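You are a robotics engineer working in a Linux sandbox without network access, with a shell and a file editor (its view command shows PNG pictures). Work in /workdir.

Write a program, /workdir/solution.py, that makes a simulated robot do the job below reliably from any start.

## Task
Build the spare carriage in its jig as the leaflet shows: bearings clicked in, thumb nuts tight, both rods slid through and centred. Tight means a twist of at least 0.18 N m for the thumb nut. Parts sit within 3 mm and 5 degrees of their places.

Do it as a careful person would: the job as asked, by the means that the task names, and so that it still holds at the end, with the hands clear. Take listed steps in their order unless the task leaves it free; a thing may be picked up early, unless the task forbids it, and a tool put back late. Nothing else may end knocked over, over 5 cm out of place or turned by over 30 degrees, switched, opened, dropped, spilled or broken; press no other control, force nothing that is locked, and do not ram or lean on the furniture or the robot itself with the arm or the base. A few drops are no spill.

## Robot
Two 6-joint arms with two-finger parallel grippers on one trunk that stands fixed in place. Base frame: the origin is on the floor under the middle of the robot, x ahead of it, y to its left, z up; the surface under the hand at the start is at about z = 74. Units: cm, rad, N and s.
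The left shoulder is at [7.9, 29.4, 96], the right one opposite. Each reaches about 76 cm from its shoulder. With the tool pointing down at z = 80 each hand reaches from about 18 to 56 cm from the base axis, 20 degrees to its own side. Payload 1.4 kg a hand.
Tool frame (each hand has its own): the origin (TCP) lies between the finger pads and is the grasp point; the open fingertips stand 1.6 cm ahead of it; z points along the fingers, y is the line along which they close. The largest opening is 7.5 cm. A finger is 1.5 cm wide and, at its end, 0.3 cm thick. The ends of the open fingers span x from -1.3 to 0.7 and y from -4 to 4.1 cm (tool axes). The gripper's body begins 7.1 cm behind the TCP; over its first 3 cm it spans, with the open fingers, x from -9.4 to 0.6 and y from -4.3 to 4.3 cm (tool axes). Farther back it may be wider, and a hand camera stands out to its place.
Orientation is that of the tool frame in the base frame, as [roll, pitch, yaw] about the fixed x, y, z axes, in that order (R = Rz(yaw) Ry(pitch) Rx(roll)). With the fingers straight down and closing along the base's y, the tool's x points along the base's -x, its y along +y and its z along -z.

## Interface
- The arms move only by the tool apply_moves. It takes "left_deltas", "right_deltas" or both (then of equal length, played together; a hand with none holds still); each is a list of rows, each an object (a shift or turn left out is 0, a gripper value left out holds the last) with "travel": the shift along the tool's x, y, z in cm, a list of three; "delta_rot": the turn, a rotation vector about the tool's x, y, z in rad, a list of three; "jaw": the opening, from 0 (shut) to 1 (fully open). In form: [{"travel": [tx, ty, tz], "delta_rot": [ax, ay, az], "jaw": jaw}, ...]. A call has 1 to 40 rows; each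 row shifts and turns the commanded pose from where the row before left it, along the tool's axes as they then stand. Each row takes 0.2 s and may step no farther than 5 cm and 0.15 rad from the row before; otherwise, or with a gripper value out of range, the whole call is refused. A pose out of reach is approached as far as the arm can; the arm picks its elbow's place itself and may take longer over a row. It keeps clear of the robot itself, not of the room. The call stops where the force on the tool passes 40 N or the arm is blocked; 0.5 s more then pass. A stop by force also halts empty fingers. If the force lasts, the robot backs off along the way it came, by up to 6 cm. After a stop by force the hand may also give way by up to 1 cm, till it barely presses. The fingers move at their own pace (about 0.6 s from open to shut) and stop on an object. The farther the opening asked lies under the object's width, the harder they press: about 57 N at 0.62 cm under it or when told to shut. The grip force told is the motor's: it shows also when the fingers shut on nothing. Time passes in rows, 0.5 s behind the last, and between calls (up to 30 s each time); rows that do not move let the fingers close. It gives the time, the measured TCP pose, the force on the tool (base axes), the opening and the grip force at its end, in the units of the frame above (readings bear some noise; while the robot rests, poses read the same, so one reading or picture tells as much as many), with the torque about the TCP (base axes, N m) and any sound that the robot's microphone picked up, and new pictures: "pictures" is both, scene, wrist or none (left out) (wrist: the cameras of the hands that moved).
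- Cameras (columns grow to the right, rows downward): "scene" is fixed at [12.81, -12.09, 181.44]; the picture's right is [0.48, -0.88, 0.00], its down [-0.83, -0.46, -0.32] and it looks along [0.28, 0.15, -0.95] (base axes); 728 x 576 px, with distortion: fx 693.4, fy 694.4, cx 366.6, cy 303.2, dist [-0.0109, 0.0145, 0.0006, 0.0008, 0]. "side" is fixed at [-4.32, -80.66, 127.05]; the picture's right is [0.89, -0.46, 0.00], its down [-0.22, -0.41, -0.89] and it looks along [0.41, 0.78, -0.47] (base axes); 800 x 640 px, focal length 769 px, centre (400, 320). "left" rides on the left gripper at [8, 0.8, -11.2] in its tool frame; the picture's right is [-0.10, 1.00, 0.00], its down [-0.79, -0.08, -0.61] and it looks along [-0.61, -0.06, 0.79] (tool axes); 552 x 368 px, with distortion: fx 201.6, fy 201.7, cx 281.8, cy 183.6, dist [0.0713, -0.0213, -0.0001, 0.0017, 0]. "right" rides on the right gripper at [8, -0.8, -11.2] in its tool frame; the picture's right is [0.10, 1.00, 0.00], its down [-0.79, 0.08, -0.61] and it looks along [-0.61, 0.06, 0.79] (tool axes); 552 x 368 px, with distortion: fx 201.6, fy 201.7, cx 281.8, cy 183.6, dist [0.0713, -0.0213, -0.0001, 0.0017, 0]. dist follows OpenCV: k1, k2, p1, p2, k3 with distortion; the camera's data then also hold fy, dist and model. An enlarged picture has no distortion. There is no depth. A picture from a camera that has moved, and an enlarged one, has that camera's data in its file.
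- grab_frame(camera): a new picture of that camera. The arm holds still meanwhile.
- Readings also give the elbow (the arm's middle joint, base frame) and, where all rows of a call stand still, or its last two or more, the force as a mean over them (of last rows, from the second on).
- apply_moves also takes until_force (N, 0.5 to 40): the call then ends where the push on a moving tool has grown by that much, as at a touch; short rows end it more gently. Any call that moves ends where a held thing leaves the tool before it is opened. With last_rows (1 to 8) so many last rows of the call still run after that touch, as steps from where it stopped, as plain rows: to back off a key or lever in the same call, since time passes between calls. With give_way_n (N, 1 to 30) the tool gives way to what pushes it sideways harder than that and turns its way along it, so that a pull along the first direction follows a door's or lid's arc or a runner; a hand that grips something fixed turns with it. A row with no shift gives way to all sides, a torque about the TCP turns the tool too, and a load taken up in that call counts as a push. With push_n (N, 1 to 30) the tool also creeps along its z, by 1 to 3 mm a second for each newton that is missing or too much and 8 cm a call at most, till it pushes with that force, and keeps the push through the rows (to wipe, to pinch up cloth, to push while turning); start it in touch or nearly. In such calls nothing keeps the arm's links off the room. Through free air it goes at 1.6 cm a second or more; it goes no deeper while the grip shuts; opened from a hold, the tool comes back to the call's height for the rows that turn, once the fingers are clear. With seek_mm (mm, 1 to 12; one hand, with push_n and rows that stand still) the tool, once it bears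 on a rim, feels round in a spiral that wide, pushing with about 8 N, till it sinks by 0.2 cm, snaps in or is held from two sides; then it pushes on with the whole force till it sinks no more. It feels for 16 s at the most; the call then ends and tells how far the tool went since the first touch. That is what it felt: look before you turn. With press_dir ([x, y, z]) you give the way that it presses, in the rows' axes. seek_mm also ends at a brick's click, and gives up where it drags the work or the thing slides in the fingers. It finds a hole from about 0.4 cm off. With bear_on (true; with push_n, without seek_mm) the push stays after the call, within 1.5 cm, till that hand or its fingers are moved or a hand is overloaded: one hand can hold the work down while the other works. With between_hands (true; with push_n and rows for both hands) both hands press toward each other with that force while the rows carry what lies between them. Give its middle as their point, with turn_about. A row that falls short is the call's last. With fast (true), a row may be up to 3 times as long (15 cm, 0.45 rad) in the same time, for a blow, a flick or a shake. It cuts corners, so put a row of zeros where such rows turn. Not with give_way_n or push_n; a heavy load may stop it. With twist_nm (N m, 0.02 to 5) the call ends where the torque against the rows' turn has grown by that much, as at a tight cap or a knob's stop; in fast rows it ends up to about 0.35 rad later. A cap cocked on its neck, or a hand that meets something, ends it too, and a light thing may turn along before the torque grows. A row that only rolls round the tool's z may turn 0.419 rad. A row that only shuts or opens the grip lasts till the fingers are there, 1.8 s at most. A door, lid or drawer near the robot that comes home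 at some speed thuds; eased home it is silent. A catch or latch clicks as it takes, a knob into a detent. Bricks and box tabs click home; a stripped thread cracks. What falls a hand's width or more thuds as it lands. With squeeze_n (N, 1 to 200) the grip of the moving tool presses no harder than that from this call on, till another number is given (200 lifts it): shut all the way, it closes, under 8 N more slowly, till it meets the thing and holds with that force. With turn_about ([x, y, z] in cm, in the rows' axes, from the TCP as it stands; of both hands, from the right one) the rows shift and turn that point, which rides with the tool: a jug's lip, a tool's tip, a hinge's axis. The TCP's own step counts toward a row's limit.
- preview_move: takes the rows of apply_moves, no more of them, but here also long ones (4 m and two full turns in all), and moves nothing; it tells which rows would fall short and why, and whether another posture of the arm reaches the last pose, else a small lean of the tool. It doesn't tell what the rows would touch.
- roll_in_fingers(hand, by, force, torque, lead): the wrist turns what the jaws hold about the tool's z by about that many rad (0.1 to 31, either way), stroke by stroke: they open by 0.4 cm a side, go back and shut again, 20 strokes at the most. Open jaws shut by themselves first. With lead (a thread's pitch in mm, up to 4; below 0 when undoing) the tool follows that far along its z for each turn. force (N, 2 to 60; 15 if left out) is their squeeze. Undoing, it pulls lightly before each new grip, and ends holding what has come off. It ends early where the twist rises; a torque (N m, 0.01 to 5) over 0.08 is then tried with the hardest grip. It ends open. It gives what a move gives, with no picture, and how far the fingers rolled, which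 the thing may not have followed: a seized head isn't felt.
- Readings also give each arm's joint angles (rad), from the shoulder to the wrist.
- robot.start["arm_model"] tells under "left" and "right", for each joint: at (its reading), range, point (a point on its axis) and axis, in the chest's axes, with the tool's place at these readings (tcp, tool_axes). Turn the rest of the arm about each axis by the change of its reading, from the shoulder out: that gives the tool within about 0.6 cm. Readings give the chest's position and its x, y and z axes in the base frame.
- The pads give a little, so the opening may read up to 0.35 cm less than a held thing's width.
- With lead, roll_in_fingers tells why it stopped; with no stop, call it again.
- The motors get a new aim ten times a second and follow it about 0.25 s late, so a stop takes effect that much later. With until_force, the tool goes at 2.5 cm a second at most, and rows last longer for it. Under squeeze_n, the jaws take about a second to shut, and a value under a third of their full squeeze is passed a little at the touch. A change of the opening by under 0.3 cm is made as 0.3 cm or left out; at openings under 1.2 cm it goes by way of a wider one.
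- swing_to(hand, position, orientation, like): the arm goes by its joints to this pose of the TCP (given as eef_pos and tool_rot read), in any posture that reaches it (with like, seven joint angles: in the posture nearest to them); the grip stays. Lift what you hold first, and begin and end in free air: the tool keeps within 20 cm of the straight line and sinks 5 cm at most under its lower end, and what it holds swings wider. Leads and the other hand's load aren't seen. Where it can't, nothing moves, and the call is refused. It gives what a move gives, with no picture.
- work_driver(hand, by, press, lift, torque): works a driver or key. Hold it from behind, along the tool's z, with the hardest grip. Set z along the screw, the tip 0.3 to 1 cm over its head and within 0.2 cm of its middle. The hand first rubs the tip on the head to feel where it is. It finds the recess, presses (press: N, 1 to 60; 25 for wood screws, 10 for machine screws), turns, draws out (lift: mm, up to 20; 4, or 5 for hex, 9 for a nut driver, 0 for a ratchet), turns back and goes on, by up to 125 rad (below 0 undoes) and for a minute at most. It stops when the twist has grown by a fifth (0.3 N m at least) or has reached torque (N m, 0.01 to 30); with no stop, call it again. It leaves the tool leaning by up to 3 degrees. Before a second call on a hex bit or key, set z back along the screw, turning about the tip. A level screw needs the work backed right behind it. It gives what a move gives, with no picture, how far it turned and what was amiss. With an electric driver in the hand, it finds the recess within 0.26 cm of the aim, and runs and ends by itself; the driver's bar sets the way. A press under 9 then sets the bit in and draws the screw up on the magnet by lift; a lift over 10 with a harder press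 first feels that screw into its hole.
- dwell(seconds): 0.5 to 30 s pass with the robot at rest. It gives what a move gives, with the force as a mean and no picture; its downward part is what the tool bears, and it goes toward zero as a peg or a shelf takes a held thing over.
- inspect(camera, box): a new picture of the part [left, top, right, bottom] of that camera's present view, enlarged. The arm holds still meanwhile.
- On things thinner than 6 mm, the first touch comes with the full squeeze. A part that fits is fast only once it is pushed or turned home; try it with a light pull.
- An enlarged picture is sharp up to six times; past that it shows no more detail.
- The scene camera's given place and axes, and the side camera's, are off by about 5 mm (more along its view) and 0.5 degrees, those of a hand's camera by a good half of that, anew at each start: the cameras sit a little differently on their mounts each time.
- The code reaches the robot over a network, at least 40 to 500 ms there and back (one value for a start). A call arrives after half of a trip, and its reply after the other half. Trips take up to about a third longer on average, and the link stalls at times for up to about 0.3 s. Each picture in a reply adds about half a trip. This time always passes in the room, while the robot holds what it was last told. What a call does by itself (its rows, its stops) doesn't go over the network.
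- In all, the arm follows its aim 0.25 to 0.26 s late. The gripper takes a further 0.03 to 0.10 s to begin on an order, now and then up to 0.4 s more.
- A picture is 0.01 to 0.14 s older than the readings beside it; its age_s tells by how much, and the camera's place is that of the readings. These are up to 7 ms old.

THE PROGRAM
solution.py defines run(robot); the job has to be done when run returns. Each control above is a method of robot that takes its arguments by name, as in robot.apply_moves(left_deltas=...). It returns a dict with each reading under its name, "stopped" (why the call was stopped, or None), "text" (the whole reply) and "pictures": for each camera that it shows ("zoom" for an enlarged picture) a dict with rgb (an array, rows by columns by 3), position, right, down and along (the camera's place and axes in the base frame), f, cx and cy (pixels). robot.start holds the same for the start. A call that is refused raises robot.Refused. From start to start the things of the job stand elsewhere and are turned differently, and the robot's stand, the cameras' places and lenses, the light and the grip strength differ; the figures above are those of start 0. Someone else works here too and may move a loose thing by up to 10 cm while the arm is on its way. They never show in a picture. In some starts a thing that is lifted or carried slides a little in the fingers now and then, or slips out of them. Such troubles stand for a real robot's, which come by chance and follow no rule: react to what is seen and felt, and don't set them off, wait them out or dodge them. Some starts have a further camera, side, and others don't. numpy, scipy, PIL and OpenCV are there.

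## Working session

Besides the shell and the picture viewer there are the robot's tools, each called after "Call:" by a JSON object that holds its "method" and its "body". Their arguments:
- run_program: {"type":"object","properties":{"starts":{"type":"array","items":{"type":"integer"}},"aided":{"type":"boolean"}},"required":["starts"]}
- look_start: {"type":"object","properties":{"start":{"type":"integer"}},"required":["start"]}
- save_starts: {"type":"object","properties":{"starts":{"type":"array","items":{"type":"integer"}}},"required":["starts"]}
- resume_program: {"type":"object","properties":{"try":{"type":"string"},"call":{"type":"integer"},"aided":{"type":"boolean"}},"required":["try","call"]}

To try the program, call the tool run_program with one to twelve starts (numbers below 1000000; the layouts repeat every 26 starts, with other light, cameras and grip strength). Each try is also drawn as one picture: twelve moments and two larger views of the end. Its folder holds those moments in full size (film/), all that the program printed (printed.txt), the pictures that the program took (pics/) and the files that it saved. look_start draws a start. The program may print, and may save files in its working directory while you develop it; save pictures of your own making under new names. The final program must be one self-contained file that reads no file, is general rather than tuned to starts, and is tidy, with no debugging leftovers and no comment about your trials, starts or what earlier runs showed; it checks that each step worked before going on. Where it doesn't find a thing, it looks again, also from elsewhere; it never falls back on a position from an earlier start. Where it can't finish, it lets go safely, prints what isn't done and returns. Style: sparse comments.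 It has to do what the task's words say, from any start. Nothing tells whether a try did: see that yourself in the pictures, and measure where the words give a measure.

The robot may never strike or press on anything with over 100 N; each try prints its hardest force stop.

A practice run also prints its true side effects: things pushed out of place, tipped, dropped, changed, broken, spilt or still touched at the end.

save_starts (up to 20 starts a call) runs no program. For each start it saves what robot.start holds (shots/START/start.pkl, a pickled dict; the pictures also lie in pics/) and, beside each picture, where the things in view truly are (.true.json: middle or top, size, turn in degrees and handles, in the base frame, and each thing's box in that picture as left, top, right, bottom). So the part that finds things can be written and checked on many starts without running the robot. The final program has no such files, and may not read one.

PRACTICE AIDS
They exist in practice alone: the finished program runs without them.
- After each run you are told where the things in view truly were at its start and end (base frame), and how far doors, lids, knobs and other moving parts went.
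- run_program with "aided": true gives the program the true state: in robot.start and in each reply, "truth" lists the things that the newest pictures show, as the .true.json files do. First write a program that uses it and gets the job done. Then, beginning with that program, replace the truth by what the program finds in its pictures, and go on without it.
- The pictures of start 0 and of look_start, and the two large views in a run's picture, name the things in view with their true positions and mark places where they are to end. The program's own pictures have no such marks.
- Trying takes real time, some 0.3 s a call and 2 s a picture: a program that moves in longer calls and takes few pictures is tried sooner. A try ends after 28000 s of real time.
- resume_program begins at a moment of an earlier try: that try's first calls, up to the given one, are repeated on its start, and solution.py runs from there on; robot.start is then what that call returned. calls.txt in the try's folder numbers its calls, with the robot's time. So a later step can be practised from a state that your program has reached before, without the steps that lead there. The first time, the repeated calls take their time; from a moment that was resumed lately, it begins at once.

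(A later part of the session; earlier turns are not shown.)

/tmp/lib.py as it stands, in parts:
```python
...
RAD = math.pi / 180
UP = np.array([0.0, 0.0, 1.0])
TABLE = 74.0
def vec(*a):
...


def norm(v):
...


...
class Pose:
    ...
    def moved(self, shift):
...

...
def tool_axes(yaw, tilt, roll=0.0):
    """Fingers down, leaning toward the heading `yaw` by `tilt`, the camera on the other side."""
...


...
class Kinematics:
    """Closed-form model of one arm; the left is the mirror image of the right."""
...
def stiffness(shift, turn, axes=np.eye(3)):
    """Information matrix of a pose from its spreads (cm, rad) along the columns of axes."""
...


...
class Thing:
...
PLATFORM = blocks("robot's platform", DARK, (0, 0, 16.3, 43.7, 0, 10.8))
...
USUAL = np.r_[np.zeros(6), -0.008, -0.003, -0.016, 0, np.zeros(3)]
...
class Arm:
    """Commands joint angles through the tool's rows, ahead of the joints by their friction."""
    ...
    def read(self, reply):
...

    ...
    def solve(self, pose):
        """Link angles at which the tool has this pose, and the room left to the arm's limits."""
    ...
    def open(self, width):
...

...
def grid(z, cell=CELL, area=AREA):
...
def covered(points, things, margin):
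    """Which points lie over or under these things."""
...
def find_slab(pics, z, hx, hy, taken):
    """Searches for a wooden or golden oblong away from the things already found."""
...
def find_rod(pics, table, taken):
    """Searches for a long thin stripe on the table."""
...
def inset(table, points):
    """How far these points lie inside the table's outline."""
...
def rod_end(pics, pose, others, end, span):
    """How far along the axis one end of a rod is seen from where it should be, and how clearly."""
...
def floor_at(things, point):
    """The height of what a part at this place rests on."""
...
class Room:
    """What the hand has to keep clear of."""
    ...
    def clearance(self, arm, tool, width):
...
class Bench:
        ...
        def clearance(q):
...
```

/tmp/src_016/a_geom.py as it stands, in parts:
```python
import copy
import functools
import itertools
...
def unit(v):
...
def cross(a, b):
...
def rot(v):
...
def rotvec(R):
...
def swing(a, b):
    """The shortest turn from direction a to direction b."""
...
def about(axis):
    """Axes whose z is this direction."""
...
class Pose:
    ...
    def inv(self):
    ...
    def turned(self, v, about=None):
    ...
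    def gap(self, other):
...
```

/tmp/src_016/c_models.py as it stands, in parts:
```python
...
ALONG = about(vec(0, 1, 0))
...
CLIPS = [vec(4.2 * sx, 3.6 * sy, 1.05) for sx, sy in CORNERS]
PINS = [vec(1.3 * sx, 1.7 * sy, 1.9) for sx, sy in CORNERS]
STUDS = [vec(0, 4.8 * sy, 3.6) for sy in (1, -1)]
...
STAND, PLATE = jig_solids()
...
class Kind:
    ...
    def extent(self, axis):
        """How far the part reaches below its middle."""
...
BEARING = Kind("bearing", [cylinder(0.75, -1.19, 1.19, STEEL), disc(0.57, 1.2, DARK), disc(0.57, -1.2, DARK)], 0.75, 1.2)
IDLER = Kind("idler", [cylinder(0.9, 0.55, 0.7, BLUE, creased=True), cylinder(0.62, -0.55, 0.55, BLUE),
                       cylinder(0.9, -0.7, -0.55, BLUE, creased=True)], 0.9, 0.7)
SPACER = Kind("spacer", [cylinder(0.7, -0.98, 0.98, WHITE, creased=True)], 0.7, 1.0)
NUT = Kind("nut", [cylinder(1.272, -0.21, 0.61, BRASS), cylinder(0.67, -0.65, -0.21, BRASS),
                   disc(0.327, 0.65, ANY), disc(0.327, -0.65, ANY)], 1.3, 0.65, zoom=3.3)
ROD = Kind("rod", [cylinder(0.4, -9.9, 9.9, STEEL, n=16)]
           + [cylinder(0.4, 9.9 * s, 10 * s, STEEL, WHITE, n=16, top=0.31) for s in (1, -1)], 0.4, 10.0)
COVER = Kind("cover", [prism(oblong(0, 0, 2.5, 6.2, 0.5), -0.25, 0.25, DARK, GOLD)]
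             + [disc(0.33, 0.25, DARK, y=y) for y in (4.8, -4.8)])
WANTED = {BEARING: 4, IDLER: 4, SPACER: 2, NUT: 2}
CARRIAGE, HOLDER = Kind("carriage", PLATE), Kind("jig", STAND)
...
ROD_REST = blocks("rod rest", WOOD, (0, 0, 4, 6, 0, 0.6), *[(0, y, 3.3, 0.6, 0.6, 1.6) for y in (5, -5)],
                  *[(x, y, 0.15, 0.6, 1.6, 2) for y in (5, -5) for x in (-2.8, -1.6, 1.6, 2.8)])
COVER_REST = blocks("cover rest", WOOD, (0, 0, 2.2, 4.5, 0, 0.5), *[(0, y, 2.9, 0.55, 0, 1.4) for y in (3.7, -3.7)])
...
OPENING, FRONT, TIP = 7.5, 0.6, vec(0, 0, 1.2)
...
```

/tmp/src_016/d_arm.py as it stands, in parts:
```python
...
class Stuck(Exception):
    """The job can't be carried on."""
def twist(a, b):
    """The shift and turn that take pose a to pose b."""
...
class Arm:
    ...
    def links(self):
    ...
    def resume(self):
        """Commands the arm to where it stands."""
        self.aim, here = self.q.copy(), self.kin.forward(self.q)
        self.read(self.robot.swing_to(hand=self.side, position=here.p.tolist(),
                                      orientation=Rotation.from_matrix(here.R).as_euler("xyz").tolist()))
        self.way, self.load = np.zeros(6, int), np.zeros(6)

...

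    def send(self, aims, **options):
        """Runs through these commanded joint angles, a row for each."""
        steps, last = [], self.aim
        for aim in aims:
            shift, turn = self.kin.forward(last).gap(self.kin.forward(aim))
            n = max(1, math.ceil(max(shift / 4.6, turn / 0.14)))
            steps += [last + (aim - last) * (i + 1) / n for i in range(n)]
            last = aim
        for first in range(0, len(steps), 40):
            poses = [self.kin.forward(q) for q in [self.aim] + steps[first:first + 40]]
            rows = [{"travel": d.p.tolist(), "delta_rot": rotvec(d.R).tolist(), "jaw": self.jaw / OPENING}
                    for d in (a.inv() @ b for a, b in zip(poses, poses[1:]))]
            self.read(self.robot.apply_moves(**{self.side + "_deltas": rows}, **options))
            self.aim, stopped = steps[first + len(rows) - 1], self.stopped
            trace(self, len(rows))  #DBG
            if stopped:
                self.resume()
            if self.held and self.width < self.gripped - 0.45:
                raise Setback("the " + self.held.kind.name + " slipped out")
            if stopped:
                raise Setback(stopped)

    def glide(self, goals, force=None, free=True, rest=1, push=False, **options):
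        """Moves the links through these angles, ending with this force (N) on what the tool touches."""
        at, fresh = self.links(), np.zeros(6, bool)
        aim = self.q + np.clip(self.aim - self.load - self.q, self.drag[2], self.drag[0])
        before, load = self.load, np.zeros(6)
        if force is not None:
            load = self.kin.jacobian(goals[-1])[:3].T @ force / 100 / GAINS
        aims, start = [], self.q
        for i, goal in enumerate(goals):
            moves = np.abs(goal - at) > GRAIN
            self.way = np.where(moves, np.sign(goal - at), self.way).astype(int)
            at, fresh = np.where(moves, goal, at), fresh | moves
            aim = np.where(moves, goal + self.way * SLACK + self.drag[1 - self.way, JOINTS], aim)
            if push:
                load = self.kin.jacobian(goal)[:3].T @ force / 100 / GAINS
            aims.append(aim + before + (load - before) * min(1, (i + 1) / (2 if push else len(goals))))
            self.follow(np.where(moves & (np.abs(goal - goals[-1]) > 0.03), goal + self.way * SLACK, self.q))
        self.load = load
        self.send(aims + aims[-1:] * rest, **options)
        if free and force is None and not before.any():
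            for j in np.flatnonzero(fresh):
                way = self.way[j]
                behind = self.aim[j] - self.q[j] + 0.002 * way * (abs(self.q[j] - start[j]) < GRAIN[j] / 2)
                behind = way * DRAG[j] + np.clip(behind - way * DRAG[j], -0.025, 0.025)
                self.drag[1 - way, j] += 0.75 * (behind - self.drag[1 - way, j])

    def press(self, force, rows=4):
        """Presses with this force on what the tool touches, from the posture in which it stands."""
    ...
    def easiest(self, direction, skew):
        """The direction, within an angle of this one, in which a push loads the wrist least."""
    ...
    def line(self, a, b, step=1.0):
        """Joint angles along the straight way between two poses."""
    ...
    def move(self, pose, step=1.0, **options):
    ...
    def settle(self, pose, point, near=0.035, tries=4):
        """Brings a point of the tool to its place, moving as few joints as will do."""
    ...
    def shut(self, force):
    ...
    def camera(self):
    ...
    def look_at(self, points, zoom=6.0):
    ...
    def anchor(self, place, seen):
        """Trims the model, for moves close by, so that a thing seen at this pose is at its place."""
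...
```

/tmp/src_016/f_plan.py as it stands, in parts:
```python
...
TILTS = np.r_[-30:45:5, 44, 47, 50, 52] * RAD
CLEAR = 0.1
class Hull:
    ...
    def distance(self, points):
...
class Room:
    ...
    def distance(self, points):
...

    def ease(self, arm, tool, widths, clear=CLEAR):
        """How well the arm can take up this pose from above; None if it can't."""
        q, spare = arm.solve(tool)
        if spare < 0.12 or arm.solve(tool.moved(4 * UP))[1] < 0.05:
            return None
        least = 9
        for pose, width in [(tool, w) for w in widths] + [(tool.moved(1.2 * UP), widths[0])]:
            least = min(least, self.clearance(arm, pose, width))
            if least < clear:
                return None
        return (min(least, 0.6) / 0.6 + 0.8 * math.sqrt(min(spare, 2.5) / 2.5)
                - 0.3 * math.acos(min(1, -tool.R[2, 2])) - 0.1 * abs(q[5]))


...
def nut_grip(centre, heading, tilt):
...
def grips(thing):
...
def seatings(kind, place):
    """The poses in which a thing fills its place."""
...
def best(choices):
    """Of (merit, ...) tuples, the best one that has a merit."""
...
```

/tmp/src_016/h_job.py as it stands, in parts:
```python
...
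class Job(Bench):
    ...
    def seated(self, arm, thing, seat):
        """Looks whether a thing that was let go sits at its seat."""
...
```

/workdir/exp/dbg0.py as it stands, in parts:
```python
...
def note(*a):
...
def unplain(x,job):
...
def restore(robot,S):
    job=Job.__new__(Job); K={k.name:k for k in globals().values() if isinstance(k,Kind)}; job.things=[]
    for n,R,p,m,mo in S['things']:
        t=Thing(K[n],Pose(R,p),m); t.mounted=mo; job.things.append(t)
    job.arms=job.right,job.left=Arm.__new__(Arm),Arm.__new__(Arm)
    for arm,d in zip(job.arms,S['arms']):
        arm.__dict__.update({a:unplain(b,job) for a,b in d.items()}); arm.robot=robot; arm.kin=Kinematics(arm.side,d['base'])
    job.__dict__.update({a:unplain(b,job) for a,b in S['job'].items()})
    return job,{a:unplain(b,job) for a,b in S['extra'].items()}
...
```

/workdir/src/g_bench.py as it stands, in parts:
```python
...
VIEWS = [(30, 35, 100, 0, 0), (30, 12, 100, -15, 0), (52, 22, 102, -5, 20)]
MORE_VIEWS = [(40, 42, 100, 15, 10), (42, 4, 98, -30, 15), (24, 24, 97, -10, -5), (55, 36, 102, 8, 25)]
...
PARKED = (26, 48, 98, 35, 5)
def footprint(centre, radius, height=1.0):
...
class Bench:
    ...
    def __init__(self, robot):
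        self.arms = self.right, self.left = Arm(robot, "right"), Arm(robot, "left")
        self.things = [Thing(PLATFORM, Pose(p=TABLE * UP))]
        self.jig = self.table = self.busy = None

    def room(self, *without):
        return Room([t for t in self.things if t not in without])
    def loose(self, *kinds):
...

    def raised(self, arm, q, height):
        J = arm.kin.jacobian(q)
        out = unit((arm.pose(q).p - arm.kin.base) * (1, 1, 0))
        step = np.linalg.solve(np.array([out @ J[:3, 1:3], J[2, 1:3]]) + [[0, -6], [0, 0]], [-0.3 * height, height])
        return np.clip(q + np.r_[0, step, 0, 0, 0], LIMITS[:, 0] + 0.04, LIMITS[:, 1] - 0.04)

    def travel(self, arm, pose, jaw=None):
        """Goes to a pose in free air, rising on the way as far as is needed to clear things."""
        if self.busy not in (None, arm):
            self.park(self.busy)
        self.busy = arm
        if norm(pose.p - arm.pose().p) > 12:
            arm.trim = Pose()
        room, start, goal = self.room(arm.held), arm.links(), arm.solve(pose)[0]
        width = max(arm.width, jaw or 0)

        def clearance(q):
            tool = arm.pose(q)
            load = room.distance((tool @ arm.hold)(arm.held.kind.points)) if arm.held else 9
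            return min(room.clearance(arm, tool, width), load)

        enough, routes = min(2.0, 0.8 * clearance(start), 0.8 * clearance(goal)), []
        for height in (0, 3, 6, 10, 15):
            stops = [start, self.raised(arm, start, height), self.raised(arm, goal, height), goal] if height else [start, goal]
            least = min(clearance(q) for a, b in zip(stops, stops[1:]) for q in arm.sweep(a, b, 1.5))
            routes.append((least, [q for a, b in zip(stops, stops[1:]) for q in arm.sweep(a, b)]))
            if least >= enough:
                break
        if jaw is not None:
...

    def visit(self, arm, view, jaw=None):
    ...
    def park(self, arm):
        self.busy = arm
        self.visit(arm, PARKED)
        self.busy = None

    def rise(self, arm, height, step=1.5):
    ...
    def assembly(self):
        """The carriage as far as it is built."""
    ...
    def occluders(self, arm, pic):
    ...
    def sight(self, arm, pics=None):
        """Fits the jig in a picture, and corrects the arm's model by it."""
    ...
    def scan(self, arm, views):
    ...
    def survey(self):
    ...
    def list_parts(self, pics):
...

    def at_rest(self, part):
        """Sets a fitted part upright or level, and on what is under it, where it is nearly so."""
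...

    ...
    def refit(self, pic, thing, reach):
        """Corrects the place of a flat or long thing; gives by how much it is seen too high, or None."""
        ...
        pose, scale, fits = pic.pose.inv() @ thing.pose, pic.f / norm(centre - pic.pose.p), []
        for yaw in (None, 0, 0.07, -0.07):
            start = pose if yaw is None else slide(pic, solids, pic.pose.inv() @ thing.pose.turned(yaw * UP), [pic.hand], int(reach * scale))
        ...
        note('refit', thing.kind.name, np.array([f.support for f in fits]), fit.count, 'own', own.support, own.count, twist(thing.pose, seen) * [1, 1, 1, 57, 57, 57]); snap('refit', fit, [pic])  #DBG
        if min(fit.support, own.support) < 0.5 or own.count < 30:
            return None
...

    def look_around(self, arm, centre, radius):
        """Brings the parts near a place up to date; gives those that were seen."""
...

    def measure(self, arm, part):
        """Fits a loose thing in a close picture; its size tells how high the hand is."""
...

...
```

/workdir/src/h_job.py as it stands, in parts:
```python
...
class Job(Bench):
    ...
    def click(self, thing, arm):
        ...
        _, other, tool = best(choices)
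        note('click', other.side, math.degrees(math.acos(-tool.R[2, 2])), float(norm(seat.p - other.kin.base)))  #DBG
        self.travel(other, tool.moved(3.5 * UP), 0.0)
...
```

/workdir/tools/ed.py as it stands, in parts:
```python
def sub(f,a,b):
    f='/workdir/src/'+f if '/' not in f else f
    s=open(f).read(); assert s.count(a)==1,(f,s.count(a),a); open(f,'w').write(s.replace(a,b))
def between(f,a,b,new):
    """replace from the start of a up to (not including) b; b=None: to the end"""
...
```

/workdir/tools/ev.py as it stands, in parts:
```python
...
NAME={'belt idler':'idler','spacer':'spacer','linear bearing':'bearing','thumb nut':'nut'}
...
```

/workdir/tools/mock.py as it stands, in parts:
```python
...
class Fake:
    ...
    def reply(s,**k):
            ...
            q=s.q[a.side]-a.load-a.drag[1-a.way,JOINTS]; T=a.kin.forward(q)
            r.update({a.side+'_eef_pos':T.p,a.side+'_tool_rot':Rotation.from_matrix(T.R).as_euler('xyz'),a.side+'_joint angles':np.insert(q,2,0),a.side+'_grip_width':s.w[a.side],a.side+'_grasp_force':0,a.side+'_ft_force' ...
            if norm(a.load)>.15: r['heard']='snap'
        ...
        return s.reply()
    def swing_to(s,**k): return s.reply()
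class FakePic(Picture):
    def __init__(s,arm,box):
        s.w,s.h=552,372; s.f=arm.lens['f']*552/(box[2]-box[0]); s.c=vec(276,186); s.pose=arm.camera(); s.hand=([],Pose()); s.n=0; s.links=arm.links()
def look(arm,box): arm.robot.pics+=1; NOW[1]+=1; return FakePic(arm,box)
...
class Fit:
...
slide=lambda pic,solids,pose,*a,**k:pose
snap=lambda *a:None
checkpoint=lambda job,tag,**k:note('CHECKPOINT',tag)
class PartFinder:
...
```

View /tmp/o.png

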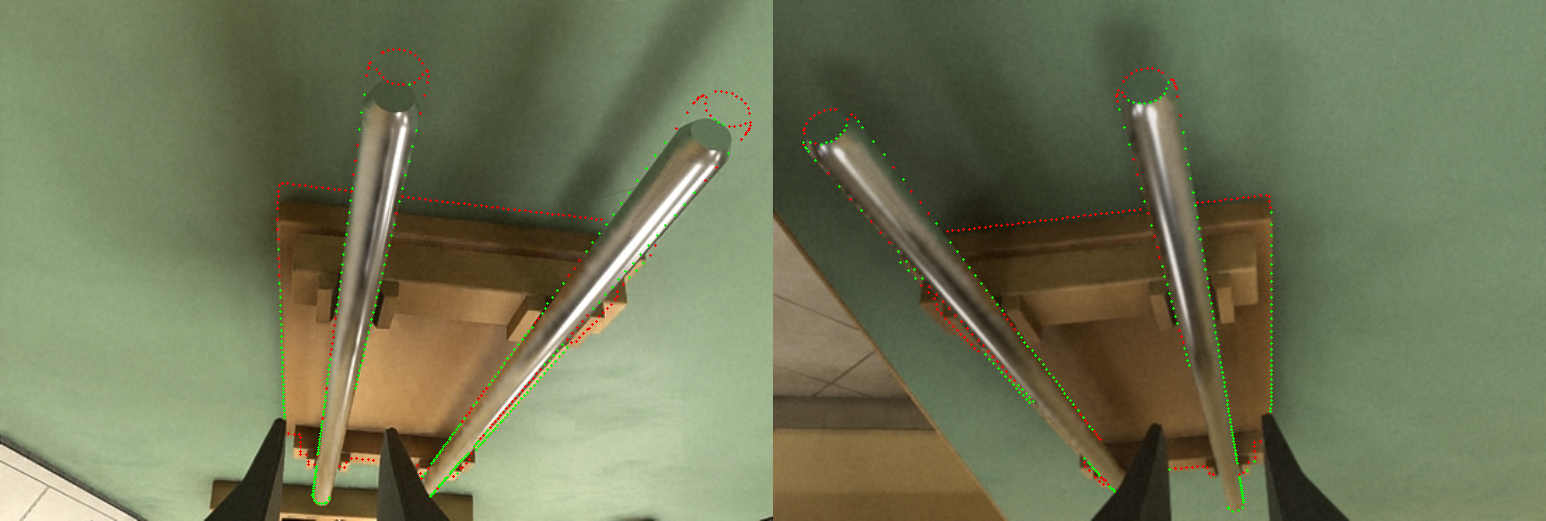

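```bash
cd /workdir && cat tools/ev.py | head -30; cat > /tmp/t3.py <<'E'
exec(open('/tmp/lib.py').read()); exec(open('/workdir/tools/surveys.py').read())
arms=[]
for s,sg in (('right',-1),('left',1)):
    a=Arm.__new__(Arm); a.side,a.sign,a.kin,a.errors,a.trim,a.held=s,sg,Kinematics(s,vec(6,30*sg,96)),USUAL,Pose(),None; arms.append(a)
room=Room([Thing(PLATFORM, Pose(p=TABLE * UP))])
a=arms[1]
for roll in (0,45,90):
  for tilt in (40,45,50,55,60,65,70,75):
    R=tool_axes(0,tilt*RAD,roll*RAD); out=[]
    for h in (0.5,0.9,1.5):
        m=0
        for d in np.arange(60,80,.1):
            tool=Pose(R,vec(6+d,30,TABLE+h)-R@vec(0,0,1.49))
            if a.solve(tool)[1]>.05 and a.solve(tool.moved(2*UP))[1]>.02: m=d
        out.append((round(m,1),round(float(room.clearance(a,tool,0.)),2)))
    print(roll,tilt,out)
E
python /tmp/t3.py
```

```text
from lay import things as truth
NAME={'belt idler':'idler','spacer':'spacer','linear bearing':'bearing','thumb nut':'nut'}
def fixtures(jig,pics):
    T=[Thing(HOLDER,jig),Thing(CARRIAGE,jig)]
    flat=lambda P:Pose(P.R,vec(*P.p[:2],TABLE))
    s,P=find_slab(pics,74.8,7,10,T); T.append(Thing(BOARD,flat(P)))
    s,P=find_slab(pics,75.9,2.5,6.2,T); T+=[Thing(COVER,P.moved(-.25*UP)),Thing(COVER_REST,flat(P))]
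    s,P=find_slab(pics,74.8,4,6,T); T+=[Thing(ROD_REST,flat(P))]+[Thing(ROD,flat(P)@Pose(about(vec(0,1,0)),[x,0,2])) for x in(2.2,-2.2)]
    s,P=find_leaflet(pics); T.append(Thing(LEAFLET,P)); return T,find_table(pics)
def align(found,tr):
    A=np.array([t['centre'][:2] for t in tr]); B=np.array([f[:2] for f in found]); C=A.copy()
    for lim in(4,3,2,1.5):
        D=np.linalg.norm(C[:,None]-B,axis=2); j=D.argmin(1); ok=D.min(1)<lim
        a,b=A[ok],B[j[ok]]; u,_,v=np.linalg.svd((b-b.mean(0)).T@(a-a.mean(0))); C=(A-a.mean(0))@(u@v).T+b.mean(0)
    return C
0 40 [(np.float64(66.5), 0.11), (np.float64(66.5), 0.51), (np.float64(66.4), 1.11)]
0 45 [(np.float64(68.5), 0.08), (np.float64(68.4), 0.48), (np.float64(68.4), 1.08)]
0 50 [(np.float64(70.2), 0.04), (np.float64(70.2), 0.44), (np.float64(70.2), 1.04)]
0 55 [(np.float64(71.8), -0.3), (np.float64(71.8), 0.1), (np.float64(71.9), 0.7)]
0 60 [(np.float64(73.2), -1.79), (np.float64(73.2), -1.39), (np.float64(73.3), -0.79)]
0 65 [(np.float64(74.3), -3.27), (np.float64(74.4), -2.87), (np.float64(74.5), -2.27)]
0 70 [(np.float64(75.3), -4.72), (np.float64(75.3), -4.32), (np.float64(75.4), -3.72)]
0 75 [(np.float64(75.9), -6.13), (np.float64(76.0), -5.73), (np.float64(76.1), -5.13)]
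45 40 [(np.float64(67.4), 0.12), (np.float64(67.4), 0.52), (np.float64(67.4), 1.12)]
45 45 [(np.float64(69.3), 0.08), (np.float64(69.3), 0.48), (np.float64(69.3), 1.08)]
45 50 [(np.float64(70.9), 0.04), (np.float64(70.9), 0.44), (np.float64(71.0), 1.04)]
45 55 [(np.float64(72.4), 0.01), (np.float64(72.4), 0.41), (np.float64(72.4), 1.01)]
45 60 [(np.float64(73.6), -0.01), (np.float64(73.7), 0.39), (np.float64(73.7), 0.99)]
45 65 [(np.float64(74.6), -0.82), (np.float64(74.7), -0.42), (np.float64(74.8), 0.18)]
45 70 [(np.float64(75.4), -2.18), (np.float64(75.5), -1.78), (np.float64(75.6), -1.18)]
45 75 [(np.float64(75.9), -3.52), (np.float64(76.0), -3.12), (np.float64(76.1), -2.52)]
90 40 [(np.float64(69.7), 0.35), (np.float64(69.7), 0.75), (np.float64(69.7), 1.35)]
90 45 [(np.float64(71.3), 0.33), (np.float64(71.3), 0.73), (np.float64(71.3), 1.33)]
90 50 [(np.float64(72.6), 0.32), (np.float64(72.7), 0.72), (np.float64(72.7), 1.32)]
90 55 [(np.float64(73.8), 0.3), (np.float64(73.8), 0.7), (np.float64(73.9), 1.3)]
90 60 [(np.float64(74.7), 0.12), (np.float64(74.8), 0.52), (np.float64(74.9), 1.12)]
90 65 [(np.float64(75.4), -0.63), (np.float64(75.4), -0.23), (np.float64(75.6), 0.37)]
90 70 [(np.float64(75.7), -1.38), (np.float64(75.8), -0.98), (np.float64(76.0), -0.38)]
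90 75 [(np.float64(75.8), -2.11), (np.float64(75.9), -1.71), (np.float64(76.1), -1.11)]
```

```bash
cd /workdir && cat > /tmp/t4.py <<'E'
exec(open('/tmp/lib.py').read()); exec(open('/workdir/tools/surveys.py').read())
for n in range(26):
    T=truth(n); out=[]
    for t in T:
        if t['name'] in NAME:
            c=vec(*t['centre'][:2]); d=min(norm(c-vec(6,s*30)) for s in (1,-1))
            near=min((norm(c-vec(*o['centre'][:2])),o['name'][:6]) for o in T if o is not t and o['name'] in NAME)
            if d>68 or near[0]<3.2: out.append('%s %s d=%.1f near %.1f'%(NAME[t['name']],np.round(t['centre'],1),d,near[0]))
    print(n,out)
print(T[0].keys())
E
python /tmp/t4.py
```

```text
0 []
1 ['nut [72.2 14.1 74.6] d=68.1 near 6.3']
2 ['spacer [73.5  3.1 75. ] d=72.7 near 13.5']
3 []
4 []
5 []
6 []
7 []
8 []
9 ['bearing [75.8 38.2 74.7] d=70.3 near 10.7']
10 ['idler [79.  31.5 74.7] d=73.0 near 8.0']
11 ['idler [78.6 22.3 74.7] d=73.0 near 15.3', 'spacer [70.2  4.2 75. ] d=69.2 near 5.3']
12 ['idler [72.  11.5 74.7] d=68.5 near 11.3']
13 []
14 ['nut [78.6 15.3 74.6] d=74.1 near 13.4']
15 []
16 []
17 []
18 []
19 []
20 []
21 []
22 ['nut [77.4 22.5 74.6] d=71.8 near 6.8']
23 []
24 []
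25 []
dict_keys(['name', 'centre', 'size', 'yaw', 'tilt', 'foot_top_z', 'box'])
```

```bash
cd /workdir && for r in 1093 1099; do echo == $r; grep -E "plan|stage|held|part idler|fixtures|touch" runs/015_start$r/log.txt | cut -c1-170 | sed 's/np.int64//g' | tail -n 32; done
```

```text
== 1093
   283 c161 stage [ 43.4  -10.09  75.92] [-0.02 -0.02  1.  ]
   289 c164 touch 0.00 -0.07
   290 c165 touch 0.25 0.19
   294 c167 plan idler [43.58 -9.87 74.7 ] right direct True merit 2.49 z [ 0.3   0.17 -0.94] y [-0.5   0.87  0.  ] ((-4), (0), (-11), (1)
   315 c182 held idler 0.73 154 1 [-0.02  0.03  0.04 -1.21 -1.59  0.12] w 1.60
   315 c182 stage [ 43.41 -10.08  76.08] [0.06 0.01 1.  ]
   321 c185 touch 0.00 0.19
   324 c187 plan idler [43.79 -9.78 74.7 ] right direct True merit 2.49 z [ 0.3   0.17 -0.94] y [-0.5   0.87  0.  ] ((-4), (0), (-11), (1)
   340 c197 held idler 0.75 154 1 [-0.08  0.03  0.05 -0.84 -1.91  0.14] w 1.60
   340 c197 stage [ 43.34 -10.07  76.14] [ 0.06 -0.    1.  ]
   346 c200 touch 0.00 0.13
   348 c201 touch 0.25 0.22
   351 c203 plan idler [ 43.48 -10.01  74.7 ] right direct True merit 2.49 z [ 0.3   0.17 -0.94] y [-0.5   0.87  0.  ] ((-4), (0), (-11), 
   368 c214 held idler 0.72 163 1 [-0.04  0.03  0.02 -0.62 -1.87  0.12] w 1.71
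   368 c214 stage [ 43.43 -10.08  75.95] [0.05 0.02 1.  ]
   374 c217 touch 0.00 -0.01
   376 c218 touch 0.25 0.23
   379 c220 plan idler [43.86 -9.87 74.7 ] right direct True merit 2.49 z [ 0.3   0.17 -0.94] y [-0.5   0.87  0.  ] ((-4), (0), (-11), (1)
   395 c230 held idler 0.71 161 1 [-0.08  0.03  0.02 -0.3  -1.87 -0.07] w 1.71
   395 c230 stage [ 43.37 -10.11  75.98] [0.05 0.02 1.  ]
   401 c233 touch 0.00 -0.02
   402 c234 touch 0.25 0.20
   406 c236 plan idler [ 43.53 -10.16  74.7 ] right direct True merit 2.49 z [ 0.3   0.17 -0.94] y [-0.5   0.87  0.  ] ((-4), (0), (-11), 
   422 c247 held idler 0.69 163 1 [-0.07  0.03  0.   -0.53 -1.85  0.19] w 1.71
   422 c247 stage [ 43.38 -10.1   75.94] [0.05 0.02 1.  ]
   428 c250 touch 0.00 -0.04
   430 c251 touch 0.25 0.18
   433 c253 plan idler [43.42 -9.97 74.7 ] right direct True merit 2.49 z [ 0.3   0.17 -0.94] y [-0.5   0.87  0.  ] ((-4), (0), (-11), (1)
   451 c265 held idler 0.70 167 1 [-0.03  0.04  0.02 -1.1  -1.73 -0.04] w 1.71
   451 c265 stage [ 43.47 -10.06  75.98] [0.06 0.01 1.  ]
   457 c268 touch 0.00 -0.05
   458 c269 touch 0.25 0.19
== 1099
   226 c151 touch 0.25 0.15
   227 c152 touch 0.50 0.39
   230 c154 plan idler [ 49.57 -14.49  74.7 ] right direct True merit 2.51 z [ 0.32  0.12 -0.94] y [-0.34  0.94  0.  ] ((-4), (0), (-11), 
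   247 c168 held idler 0.72 141 1 [-0.06  0.    0.05 -0.67 -2.04  0.06] w 1.63
   247 c168 stage [ 49.15 -14.59  75.91] [0.05 0.   1.  ]
   252 c171 touch 0.00 -0.02
   253 c172 touch 0.25 0.21
   256 c174 plan idler [ 49.59 -14.67  74.7 ] right direct True merit 2.51 z [ 0.32  0.12 -0.94] y [-0.34  0.94  0.  ] ((-4), (0), (-11), 
   270 c185 held idler 0.72 155 1 [-0.07  0.    0.02 -0.58 -2.03 -0.16] w 1.68
   270 c185 stage [ 49.31 -14.55  75.95] [0.05 0.   1.  ]
   275 c188 touch 0.00 -0.02
   276 c189 touch 0.25 0.20
   279 c191 plan idler [ 49.49 -14.42  74.7 ] right direct True merit 2.51 z [ 0.32  0.12 -0.94] y [-0.34  0.94  0.  ] ((-4), (0), (-11), 
   295 c204 held idler 0.71 157 1 [-0.04  0.01  0.03 -0.96 -1.66  0.17] w 1.70
   295 c204 stage [ 49.24 -14.58  75.92] [ 0.06 -0.    1.  ]
   300 c207 touch 0.00 -0.00
   301 c208 touch 0.25 0.20
   304 c210 plan idler [ 49.55 -14.46  74.7 ] right direct True merit 2.51 z [ 0.32  0.12 -0.94] y [-0.34  0.94  0.  ] ((-4), (0), (-11), 
   317 c221 held idler 0.73 163 1 [-0.02  0.01  0.01 -1.08 -1.56  0.16] w 1.73
   317 c221 stage [ 49.44 -14.53  75.9 ] [ 0.06 -0.    1.  ]
   322 c224 touch 0.00 0.07
   324 c225 touch 0.25 0.18
   327 c227 plan idler [ 49.61 -14.52  74.7 ] right direct True merit 2.51 z [ 0.32  0.12 -0.94] y [-0.34  0.94  0.  ] ((-4), (0), (-11), 
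   341 c239 held idler 0.71 154 1 [-0.01  0.01  0.03 -0.67 -2.29  0.31] w 1.70
   341 c239 stage [ 49.26 -14.57  75.91] [ 0.05 -0.    1.  ]
   346 c242 touch 0.00 0.14
   347 c243 touch 0.25 0.20
   350 c245 plan idler [ 49.6  -14.47  74.7 ] right direct True merit 2.51 z [ 0.32  0.12 -0.94] y [-0.34  0.94  0.  ] ((-4), (0), (-11), 
   366 c258 held idler 0.73 162 1 [-0.04 -0.01  0.01  0.1  -1.22 -0.05] w 1.68
   366 c258 stage [ 49.39 -14.52  76.12] [0.06 0.02 1.  ]
   370 c261 touch 0.00 -0.02
   371 c262 touch 0.25 0.22
```

```bash
cd /workdir && for r in 1100 1116; do echo == $r; sed -n '/CHECKPOINT nut call/,$p' runs/015_start$r/log.txt | grep -E "on stud|stands|turn|nut [01]|strokes|held|regis" | cut -c1-170; done; ls runs/015_start1100; grep -i -E "nut" runs/015_start1100/*.txt | grep -v log.txt | cut -c1-300 | head
```

```text
== 1100
   215 c135 measure nut 0.58 284 [-0.14 -0.12 -0.23] [-0.02  0.06  1.  ]
   225 c143 held nut 0.47 268 27 [-0.11 -0.02  0.12  0.26 -2.54  0.23] w 2.49
   225 c143 CHECKPOINT held call 143
   231 c148 held nut 0.44 269 27 [-0.01  0.    0.02  0.01 -0.42 -0.3 ] w 2.49
   231 c148 register 0.93 688 [ 0.03 -0.16  0.04] [-0.18 -0.21  0.06]
   239 c154 on stud [-0.02  0.07  0.12]
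   239 c156 held nut 0.44 270 27 [-0.01 -0.    0.02  0.15 -0.43 -0.17] w 2.49
   239 c156 register 0.92 531 [-0.11  0.16 -0.04] [-0.03 -0.08  0.06]
   239 c156   stands [-0.13  0.2   0.06]
   243 c157 turn -0.90 did [-0.    0.01 -0.88] at [ 0.1   0.33 -0.82] [-0.005, -0.056, 0.015, 0.004, -0.013, -0.021] [0.05, -0.22, 0.13] 2.49
   243 c159 held nut 0.50 268 27 [-0.06  0.01  0.07 -0.38 -3.34 -0.11] w 2.49
   243 c159 register 0.76 714 [0.11 0.1  0.04] [0.02 0.08 0.44]
   243 c159   stands [0.15 0.11 0.92]
   247 c162 strokes left 5.00 71.27 -128.73
   261 c167 nut 0.11 257 [0.03 4.75 3.08] [-0.   -0.02  1.  ]
   277 c171 turn -3.49 did [-0.01  0.02  2.8 ] at [ 0.11 -0.43 -0.02] [0.009, -0.04, 0.016, -0.001, -0.005, -0.019] [-0.03, -0.04, 0.13] 2.49
   289 c176 nut 0.28 261 [0.19 4.74 2.94] [ 0.02 -0.03  1.  ]
   303 c179 turn -3.49 did [-0.    0.02  2.8 ] at [ 0.12 -0.41 -0.1 ] [0.009, -0.05, 0.028, -0.008, -0.003, -0.019] [-0.06, -0.09, 0.13] 2.53
   316 c184 nut 0.26 262 [0.2  4.65 3.03] [ 0.01 -0.02  1.  ]
   330 c187 turn -3.49 did [-0.01  0.03  2.8 ] at [ 0.14 -0.44 -0.06] [0.009, -0.047, 0.024, -0.004, -0.003, -0.018] [-0.01, 0.11, 0.12] 2.47
   342 c192 nut 0.24 257 [0.19 4.72 2.88] [ 0.01 -0.01  1.  ]
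   358 c196 turn -3.49 did [-0.01  0.03  2.8 ] at [ 0.17 -0.43 -0.04] [0.013, -0.042, 0.015, 0.003, -0.002, -0.017] [0.05, 0.07, 0.15] 2.51
   370 c201 nut 0.13 260 [0.19 4.71 2.92] [ 0.01 -0.03  1.  ]
   385 c204 turn -3.49 did [-0.    0.02  2.79] at [ 0.04 -0.44  0.01] [0.013, -0.044, 0.025, -0.012, -0.001, -0.011] [0.06, 0.13, 0.1] 2.49
   397 c209 nut 0.10 253 [0.02 4.8  3.  ] [0.01 0.   1.  ]
   413 c213 turn -3.49 did [0.   0.02 2.79] at [-0.2  -0.38  0.04] [0.013, -0.041, 0.02, 0.026, -0.0, -0.013] [0.01, 0.04, 0.1] 2.45
   425 c218 nut 0.52 262 [0.18 4.76 3.41] [-0.    0.04  1.  ]
== 1116
   210 c134 measure nut 0.54 267 [-0.01 -0.   -0.28] [-0.03  0.01  1.  ]
   217 c139 held nut 0.60 219 27 [-0.   -0.02 -0.09  0.13  1.13  0.34] w 2.42
   217 c139 CHECKPOINT held call 139
   224 c144 held nut 0.57 217 27 [-0.02  0.    0.07  0.08 -2.65 -0.36] w 2.42
   224 c144 register 0.82 753 [-0.15  0.11 -0.23] [ 0.1   0.18 -0.06]
   231 c150 on stud [-0.12  0.03  0.1 ]
   231 c152 held nut 0.52 215 27 [-0.15 -0.01  0.22 -0.51 -0.47 -0.01] w 2.42
   231 c152 register 0.82 882 [ 0.04 -0.06  0.1 ] [-0.19  0.18  0.08]
   231 c152   stands [-0.33  0.05  0.3 ]
   235 c153 turn -0.90 did [-0.   -0.   -0.89] at [ 0.08 -0.21 -0.39] [-0.011, 0.02, -0.015, 0.028, -0.017, -0.017] [-0.03, -0.17, 0.12] 2.42
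   235 c155 held nut 0.63 221 1 [ 0.15  0.02 -0.26  0.36  2.42  0.4 ] w 2.42
   235 c155 register 0.78 985 [-0.02 -0.09  0.11] [ 0.15 -0.36  0.6 ]
   235 c155   stands [-0.15  0.16  0.6 ]
   238 c158 strokes right 5.00 130.82 -69.18
   255 c163 nut 0.51 262 [0.08 4.96 3.59] [-0.02  0.03  1.  ]
   269 c167 turn -3.49 did [-0.03  0.01  2.8 ] at [ 0.4  -0.16 -0.2 ] [-0.008, -0.042, 0.019, -0.012, -0.002, 0.019] [0.01, -0.06, 0.1] 2.50
   281 c172 nut 0.56 258 [0.07 4.84 3.49] [-0.02  0.03  1.  ]
   294 c176 turn -3.49 did [-0.02  0.    2.8 ] at [ 0.3  -0.15 -0.16] [-0.007, -0.039, 0.009, 0.006, -0.027, 0.015] [-0.28, 0.15, 0.09] 2.44
   306 c181 nut 0.57 260 [0.06 4.86 3.43] [-0.02  0.02  1.  ]
   321 c186 turn -3.49 did [-0.02 -0.    2.8 ] at [ 0.5  -0.09 -0.16] [-0.006, -0.044, 0.018, -0.012, -0.026, 0.018] [-0.11, -0.06, 0.09] 2.48
   334 c191 nut 0.54 266 [0.15 4.84 3.4 ] [-0.03  0.03  1.  ]
   346 c194 turn -3.49 did [-0.02 -0.    2.8 ] at [ 0.47 -0.11 -0.21] [-0.006, -0.044, 0.019, -0.01, -0.025, 0.016] [-0.09, -0.1, 0.07] 2.50
   358 c199 nut 0.57 257 [0.11 4.87 3.31] [-0.02  0.03  1.  ]
   370 c202 turn -3.49 did [-0.02  0.    2.79] at [ 0.4  -0.22 -0.18] [-0.006, -0.042, 0.022, -0.017, 0.004, 0.014] [-0.11, 0.08, 0.08] 2.44
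   383 c207 nut 0.55 257 [0.1  4.87 3.26] [-0.02  0.02  1.  ]
   396 c210 turn -3.49 did [-0.02  0.    2.8 ] at [ 0.49 -0.2  -0.16] [-0.005, -0.046, 0.033, -0.022, 0.005, 0.02] [-0.05, -0.12, 0.11] 2.49
   408 c215 nut 0.53 257 [0.15 4.85 3.22] [-0.02  0.03  1.  ]
calls.txt
film
film.png
log.pkl
log.txt
pics
printed.txt
solution.py
states.pkl
```

```bash
cd /workdir && cat > /tmp/e2.py <<'E'
import sys; sys.path.insert(0,'/workdir/tools')
from ed import *
# ---- arm
sub('d_arm.py','''        self.read(self.robot.swing_to(hand=self.side, position=here.p.tolist(),
                                      orientation=Rotation.from_matrix(here.R).as_euler("xyz").tolist()))
''','''        with contextlib.suppress(self.robot.Refused):
            self.read(self.robot.swing_to(hand=self.side, position=here.p.tolist(),
                                          orientation=Rotation.from_matrix(here.R).as_euler("xyz").tolist()))
''')
sub('a_geom.py','import copy\n','import contextlib\nimport copy\n')
sub('d_arm.py','+= 0.75 * (behind','+= 0.6 * (behind')
sub('d_arm.py','''            if self.held and self.width < self.gripped - 0.45:
''','''            if self.held and not self.holds():
''')
sub('d_arm.py','''    def send(self, aims''','''    def reachable(self, pose):
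        """The pose, drawn toward the shoulder as far as the arm needs."""
        for _ in range(40):
            q, spare = self.solve(pose)
            if spare > 0.08 or q[2] > 0.7:
                break
            pose = pose.moved(0.3 * unit((self.kin.base - pose.p) * (1, 1, 0)))
        return pose

    def holds(self):
        return self.width > self.gripped - 0.45

    def send(self, aims''')
# ---- plan
between('f_plan.py','    def ease(','        least = 9','''    def ease(self, arm, tool, widths, clear=CLEAR, lift=4.0, margin=0.12):
        """How well the arm can take up this pose from above; None if it can't."""
        q, spare = arm.solve(tool)
        if spare < margin or arm.solve(tool.moved(lift * UP))[1] < margin - 0.07:
            return None
''')
# ---- bench
sub('g_bench.py','''        if self.busy not in (None, arm):
            self.park(self.busy)
        self.busy = arm
        if norm''','''        if self.busy is not arm:
            if self.busy:
                self.park(self.busy)
            arm.resume()
        self.busy = arm
        if norm''')
sub('g_bench.py','arm.links(), arm.solve(pose)[0]\n','arm.links(), arm.solve(arm.reachable(pose))[0]\n')
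sub('g_bench.py','''        self.busy = arm
        self.visit(arm, PARKED)
''','''        self.visit(arm, PARKED)
''')
sub('g_bench.py','''        self.jig = self.table = self.busy = None
''','''        self.jig = self.table = self.busy = None
        self.failures = []
''')
sub('g_bench.py','''    def raised(''','''    def lacking(self, kind):
        return COUNTS[kind] - sum(t.kind is kind and t.mounted for t in self.things)

    def failed(self, thing):
        return sum(norm((p - thing.pose.p)[:2]) < 1.5 for p in self.failures)

    def likeliest(self, kind):
        """The loose things of a kind that are most to be believed in."""
        return sorted(self.loose(kind), key=lambda t: 0.25 * self.failed(t) - t.merit)[:self.lacking(kind)]

    def prune(self, keep=None):
        """Forgets doubtful parts beyond the number that there must be."""
        for kind in SMALL:
            sure = self.likeliest(kind) + [keep]
            self.things = [t for t in self.things if t not in self.loose(kind) or t in sure or t.merit > 1.45]

    def raised(''')
sub('c_models.py','WANTED = {BEARING: 4, IDLER: 4, SPACER: 2, NUT: 2}','''SMALL = BEARING, IDLER, SPACER, NUT
COUNTS = {BEARING: 4, IDLER: 4, SPACER: 2, COVER: 1, NUT: 2, ROD: 2}''')
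for f in ('g_bench.py','h_job.py'):
    s=open('/workdir/src/'+f).read().replace('WANTED','SMALL'); open('/workdir/src/'+f,'w').write(s)
sub('g_bench.py','''        self.things = [t for t in self.things if t not in self.loose(*SMALL)] + found
''','''        self.things = [t for t in self.things if t not in self.loose(*SMALL)] + found
        self.prune()
''')
sub('g_bench.py','for yaw in (None, 0, 0.07, -0.07):','for yaw in (None, 0, 0.035, -0.035, 0.07, -0.07):')
sub('g_bench.py','if min(fit.support, own.support) < 0.5 or own.count < 30:','if fit.support < 0.4 or own.support < 0.5 or own.count < 30:')
sub('g_bench.py','''    def at_rest(''','''    def list_large(self, pics, kind):
        """Puts down where the cover or the rods may be now: on their rest or on the table."""
        self.things = [t for t in self.things if t not in self.loose(kind)]
        rest = self.loose(COVER_REST if kind is COVER else ROD_REST)[0]
        taken = [t for t in self.things if t.kind not in SMALL and t.kind is not PLATFORM]
        if kind is ROD:
            merit, pose = find_slab(pics, TABLE + 0.8, 4, 6, [t for t in taken if t is not rest])
            rest.pose = pose.moved(-0.8 * UP) if merit > 0.65 else rest.pose
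            self.things += [Thing(ROD, rest.pose @ Pose(ALONG, [x, 0, 2]), 0.5) for x in (2.2, -2.2)]
            merit, pose = find_rod(pics, self.table, taken)
            self.things += [Thing(ROD, pose, 1 + merit)] * bool(merit > 0.35)
        else:
            merit, pose = find_slab(pics, TABLE + 0.5, 2.5, 6.2, taken)
            self.things.append(Thing(COVER, pose.moved(-0.25 * UP) if merit > 0.65 else rest.pose.moved(1.65 * UP), 2))
        note('large', kind.name, float(merit), pose.p, pose.R[:, 1])  #DBG

    def at_rest(''')
between('g_bench.py','    def measure(self',None,'''    def measure(self, arm, thing, enough=0.5):
        """Fits a loose thing in a close picture; its size tells how high the hand is."""
        kind = thing.kind
        if kind not in SMALL:
            high = self.refit(arm.look_at(thing.pose(1.2 * kind.points)), thing, 1.5)
            arm.trim = arm.trim.moved(-(high or 0) * UP)
            return high is not None
        pic = arm.look_at(footprint(thing.pose.p, 2.0), kind.zoom)
        pose, others = pic.pose.inv() @ thing.pose, [pic.hand]
        if covered(thing.pose.p, self.loose(CARRIAGE), 0.5):
            others.append((self.assembly(), pic.pose.inv() @ self.jig))
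        scale = pic.f / norm(pose.p)
        reaches = (max(0.2 * scale, 6), max(0.08 * scale, 4), 3, 2.5)
        starts = pose, slide(pic, kind.solids, pose, others, int(0.8 * scale))
        fit = max((Fit([pic], kind.solids, start, stiffness(0.4, 0.12), others, reaches) for start in starts), key=lambda f: f.support)
        seen = pic.pose @ fit.pose
        note('measure', kind.name, fit.support, fit.count, seen.p - thing.pose.p, seen.R[:, 2]); snap('measure', fit, [pic])  #DBG
        if fit.support < enough or fit.count < 30:
            return False
        thing.pose = seen
        arm.trim = arm.trim.moved(self.at_rest(thing).pose.p - seen.p)
        return True

    def measure_held(self, arm, pics=None):
        """Fits the held thing between the fingers."""
        kind, tool = arm.held.kind, arm.eye.inv()
        pics = pics or [arm.look_at((arm.pose() @ arm.hold)(kind.points * 1.15), kind.zoom)]
        pitch = 0.15 if kind in SMALL else 0.04
        firm, scale = stiffness(vec(0.2, 0.05, 0.2), vec(0.03, pitch, 0.03), tool.R), pics[0].f / 14
        reaches, fits = (max(0.15 * scale, 6), max(0.06 * scale, 4), 3, 2.5), []
        turns = (0,) if kind is BEARING and abs(arm.hold.R[1, 2]) > 0.9 else (0, 2 * pitch, -2 * pitch)
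        for turn, x, z in itertools.product(turns, (0, -0.35, 0.35), (0, 0.35, -0.3)):
            start = tool @ arm.hold.moved([x, 0, z]).turned([0, turn, 0])
            fits.append(Fit(pics, kind.solids, start, firm, [pics[0].hand], reaches))
            if fits[0].support > 0.6 or fits[-1].support > 0.8:
                break
        fit = max(fits, key=lambda f: f.support * min(f.count, 60) + 5 * (f is fits[0]))
        if kind is ROD:
            shift, clearness = rod_end(pics, fit.pose, [pics[0].hand], -1, 1.6)
            note('  rear', float(shift), float(clearness))  #DBG
            if clearness > 10 and abs(shift) > 0.1:
                fit = Fit(pics, kind.solids, fit.pose @ Pose(p=shift * UP), firm, [pics[0].hand], reaches)
        note('held', kind.name, fit.support, fit.count, len(fits), twist(arm.hold, arm.eye @ fit.pose) * [1, 1, 1, 57, 57, 57], 'w', float(arm.width)); snap('held', fit, pics)  #DBG
        if fit.support > 0.45 and fit.count > 25:
            arm.hold = arm.eye @ fit.pose
        return fit.support > 0.45 and fit.count > 25

    def seen_at(self, arm, kind, seat, heights):
        """The pose in which a thing that was let go is seen at or over its seat, or None."""
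        pic = arm.look_at(seat(kind.points * 1.3) + np.mean(heights) * UP, kind.zoom)
        others, scale = [pic.hand, (self.assembly(), pic.pose.inv() @ self.jig)], pic.f / norm(seat.p - pic.pose.p)
        firm = stiffness(vec(0.1, 0.1, 0.3), 0.05, pic.pose.R.T)
        fits = [Fit([pic], kind.solids, pic.pose.inv() @ seat.moved(h * UP), firm, others, (0.2 * scale, 0.1 * scale, 3, 2.5))
                for h in heights]
        fit = max(fits, key=lambda f: f.support * min(f.count, 60) + 4 * (f is fits[0]))
        note('seen at', kind.name, np.array([f.support for f in fits]), fit.count, twist(seat, pic.pose @ fit.pose) * [1, 1, 1, 57, 57, 57]); snap('seated', fit, [pic])  #DBG
        return pic.pose @ fit.pose if fit.support > 0.6 and fit.count > 30 else None
''')
E
python /tmp/e2.py && cat > src/h_fetch.py <<'E'


# ---------------------------------------------------------------- fetching things

# How far from its seat a part first meets its guide, and how hard it is held (N).
ENTRY = {BEARING: 0.6, IDLER: 1.6, SPACER: 3.6, COVER: 1.6, NUT: 1.1, ROD: 14.8}
SQUEEZE = {BEARING: 200, IDLER: 25, SPACER: 25, COVER: 40, NUT: 40, ROD: 200}
ROD_SHORT = 6.2      # a rod is let go so far before its seat, and pushed the rest of the way


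def stations(kind, seat):
    """The poses through which the hand has to take a part at its seat, each with the lift needed there."""
    if kind is ROD:
        return [(seat @ Pose(p=-back * UP), 2) for back in (ROD_SHORT, 11, ENTRY[ROD] + 1.5)]
    if kind is NUT:
        return [(seat.moved(0.6 * UP).turned(turn * UP), 2) for turn in (0, -0.9)]
    return [(seat.moved((0 if kind is BEARING else 0.3) * UP), ENTRY[kind] + 1.2)]


def leaning(kind, axis, rods):
    """For a thing set down with this axis: how far from rest it is, and how far from how it is needed."""
    upright, flat = math.acos(min(1, abs(axis[2]))), math.asin(min(1, abs(axis[2])))
    if kind is BEARING:
        skew = math.acos(min(1, abs(unit(axis * (1, 1, 0)) @ rods)))
        return flat / 32, skew + 2 * (skew > 40 * RAD)
    if kind is NUT and (axis[2] < 0 or upright > 45 * RAD):
        return flat / 15, 4.0
    return {ROD: flat / 4, COVER: upright / 10, SPACER: upright / 22}.get(kind, upright / 32), 0.0


class Fetcher(Bench):
    def placing(self, arm, room, kind, hold, width, place, margin=0.12):
        """The best of the poses in which a thing held so can be brought to its place."""
        choices, back, clear = [], hold.inv(), 0.04 if kind is BEARING else CLEAR
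        for seat in seatings(kind, place):
            if (seat.R @ back.R)[2, 2] < -0.5:
                eases = []
                for station, lift in stations(kind, seat):
                    eases.append(room.ease(arm, station @ back, (width + 0.65, width), clear, lift, margin))
                    if eases[-1] is None:
                        break
                else:
                    choices.append((min(eases), seat))
        return best(choices)

    def free_spots(self, room, kind, place):
        """Bare places on the table, handy for the arm that is nearest to the place."""
        base = min((arm.kin.base for arm in self.arms), key=lambda b: norm(b - place.p))
        points = grid(TABLE + 0.8, 1.5, (24, -46, 62, 46)).reshape(-1, 3)
        flat = spatial.cKDTree(room.points[room.points[:, 2] < TABLE + 8, :2])
        free = np.minimum(flat.query(points[:, :2])[0], inset(self.table, points) - 2) * (room.slabs.distance(points - 0.5 * UP) > 0)
        free -= {COVER: 4.5, ROD: 5.5}.get(kind, 0)
        merit = 0.4 * np.minimum(free, 5) - 0.05 * np.abs(np.linalg.norm((points - base)[:, :2], axis=1) - 46)
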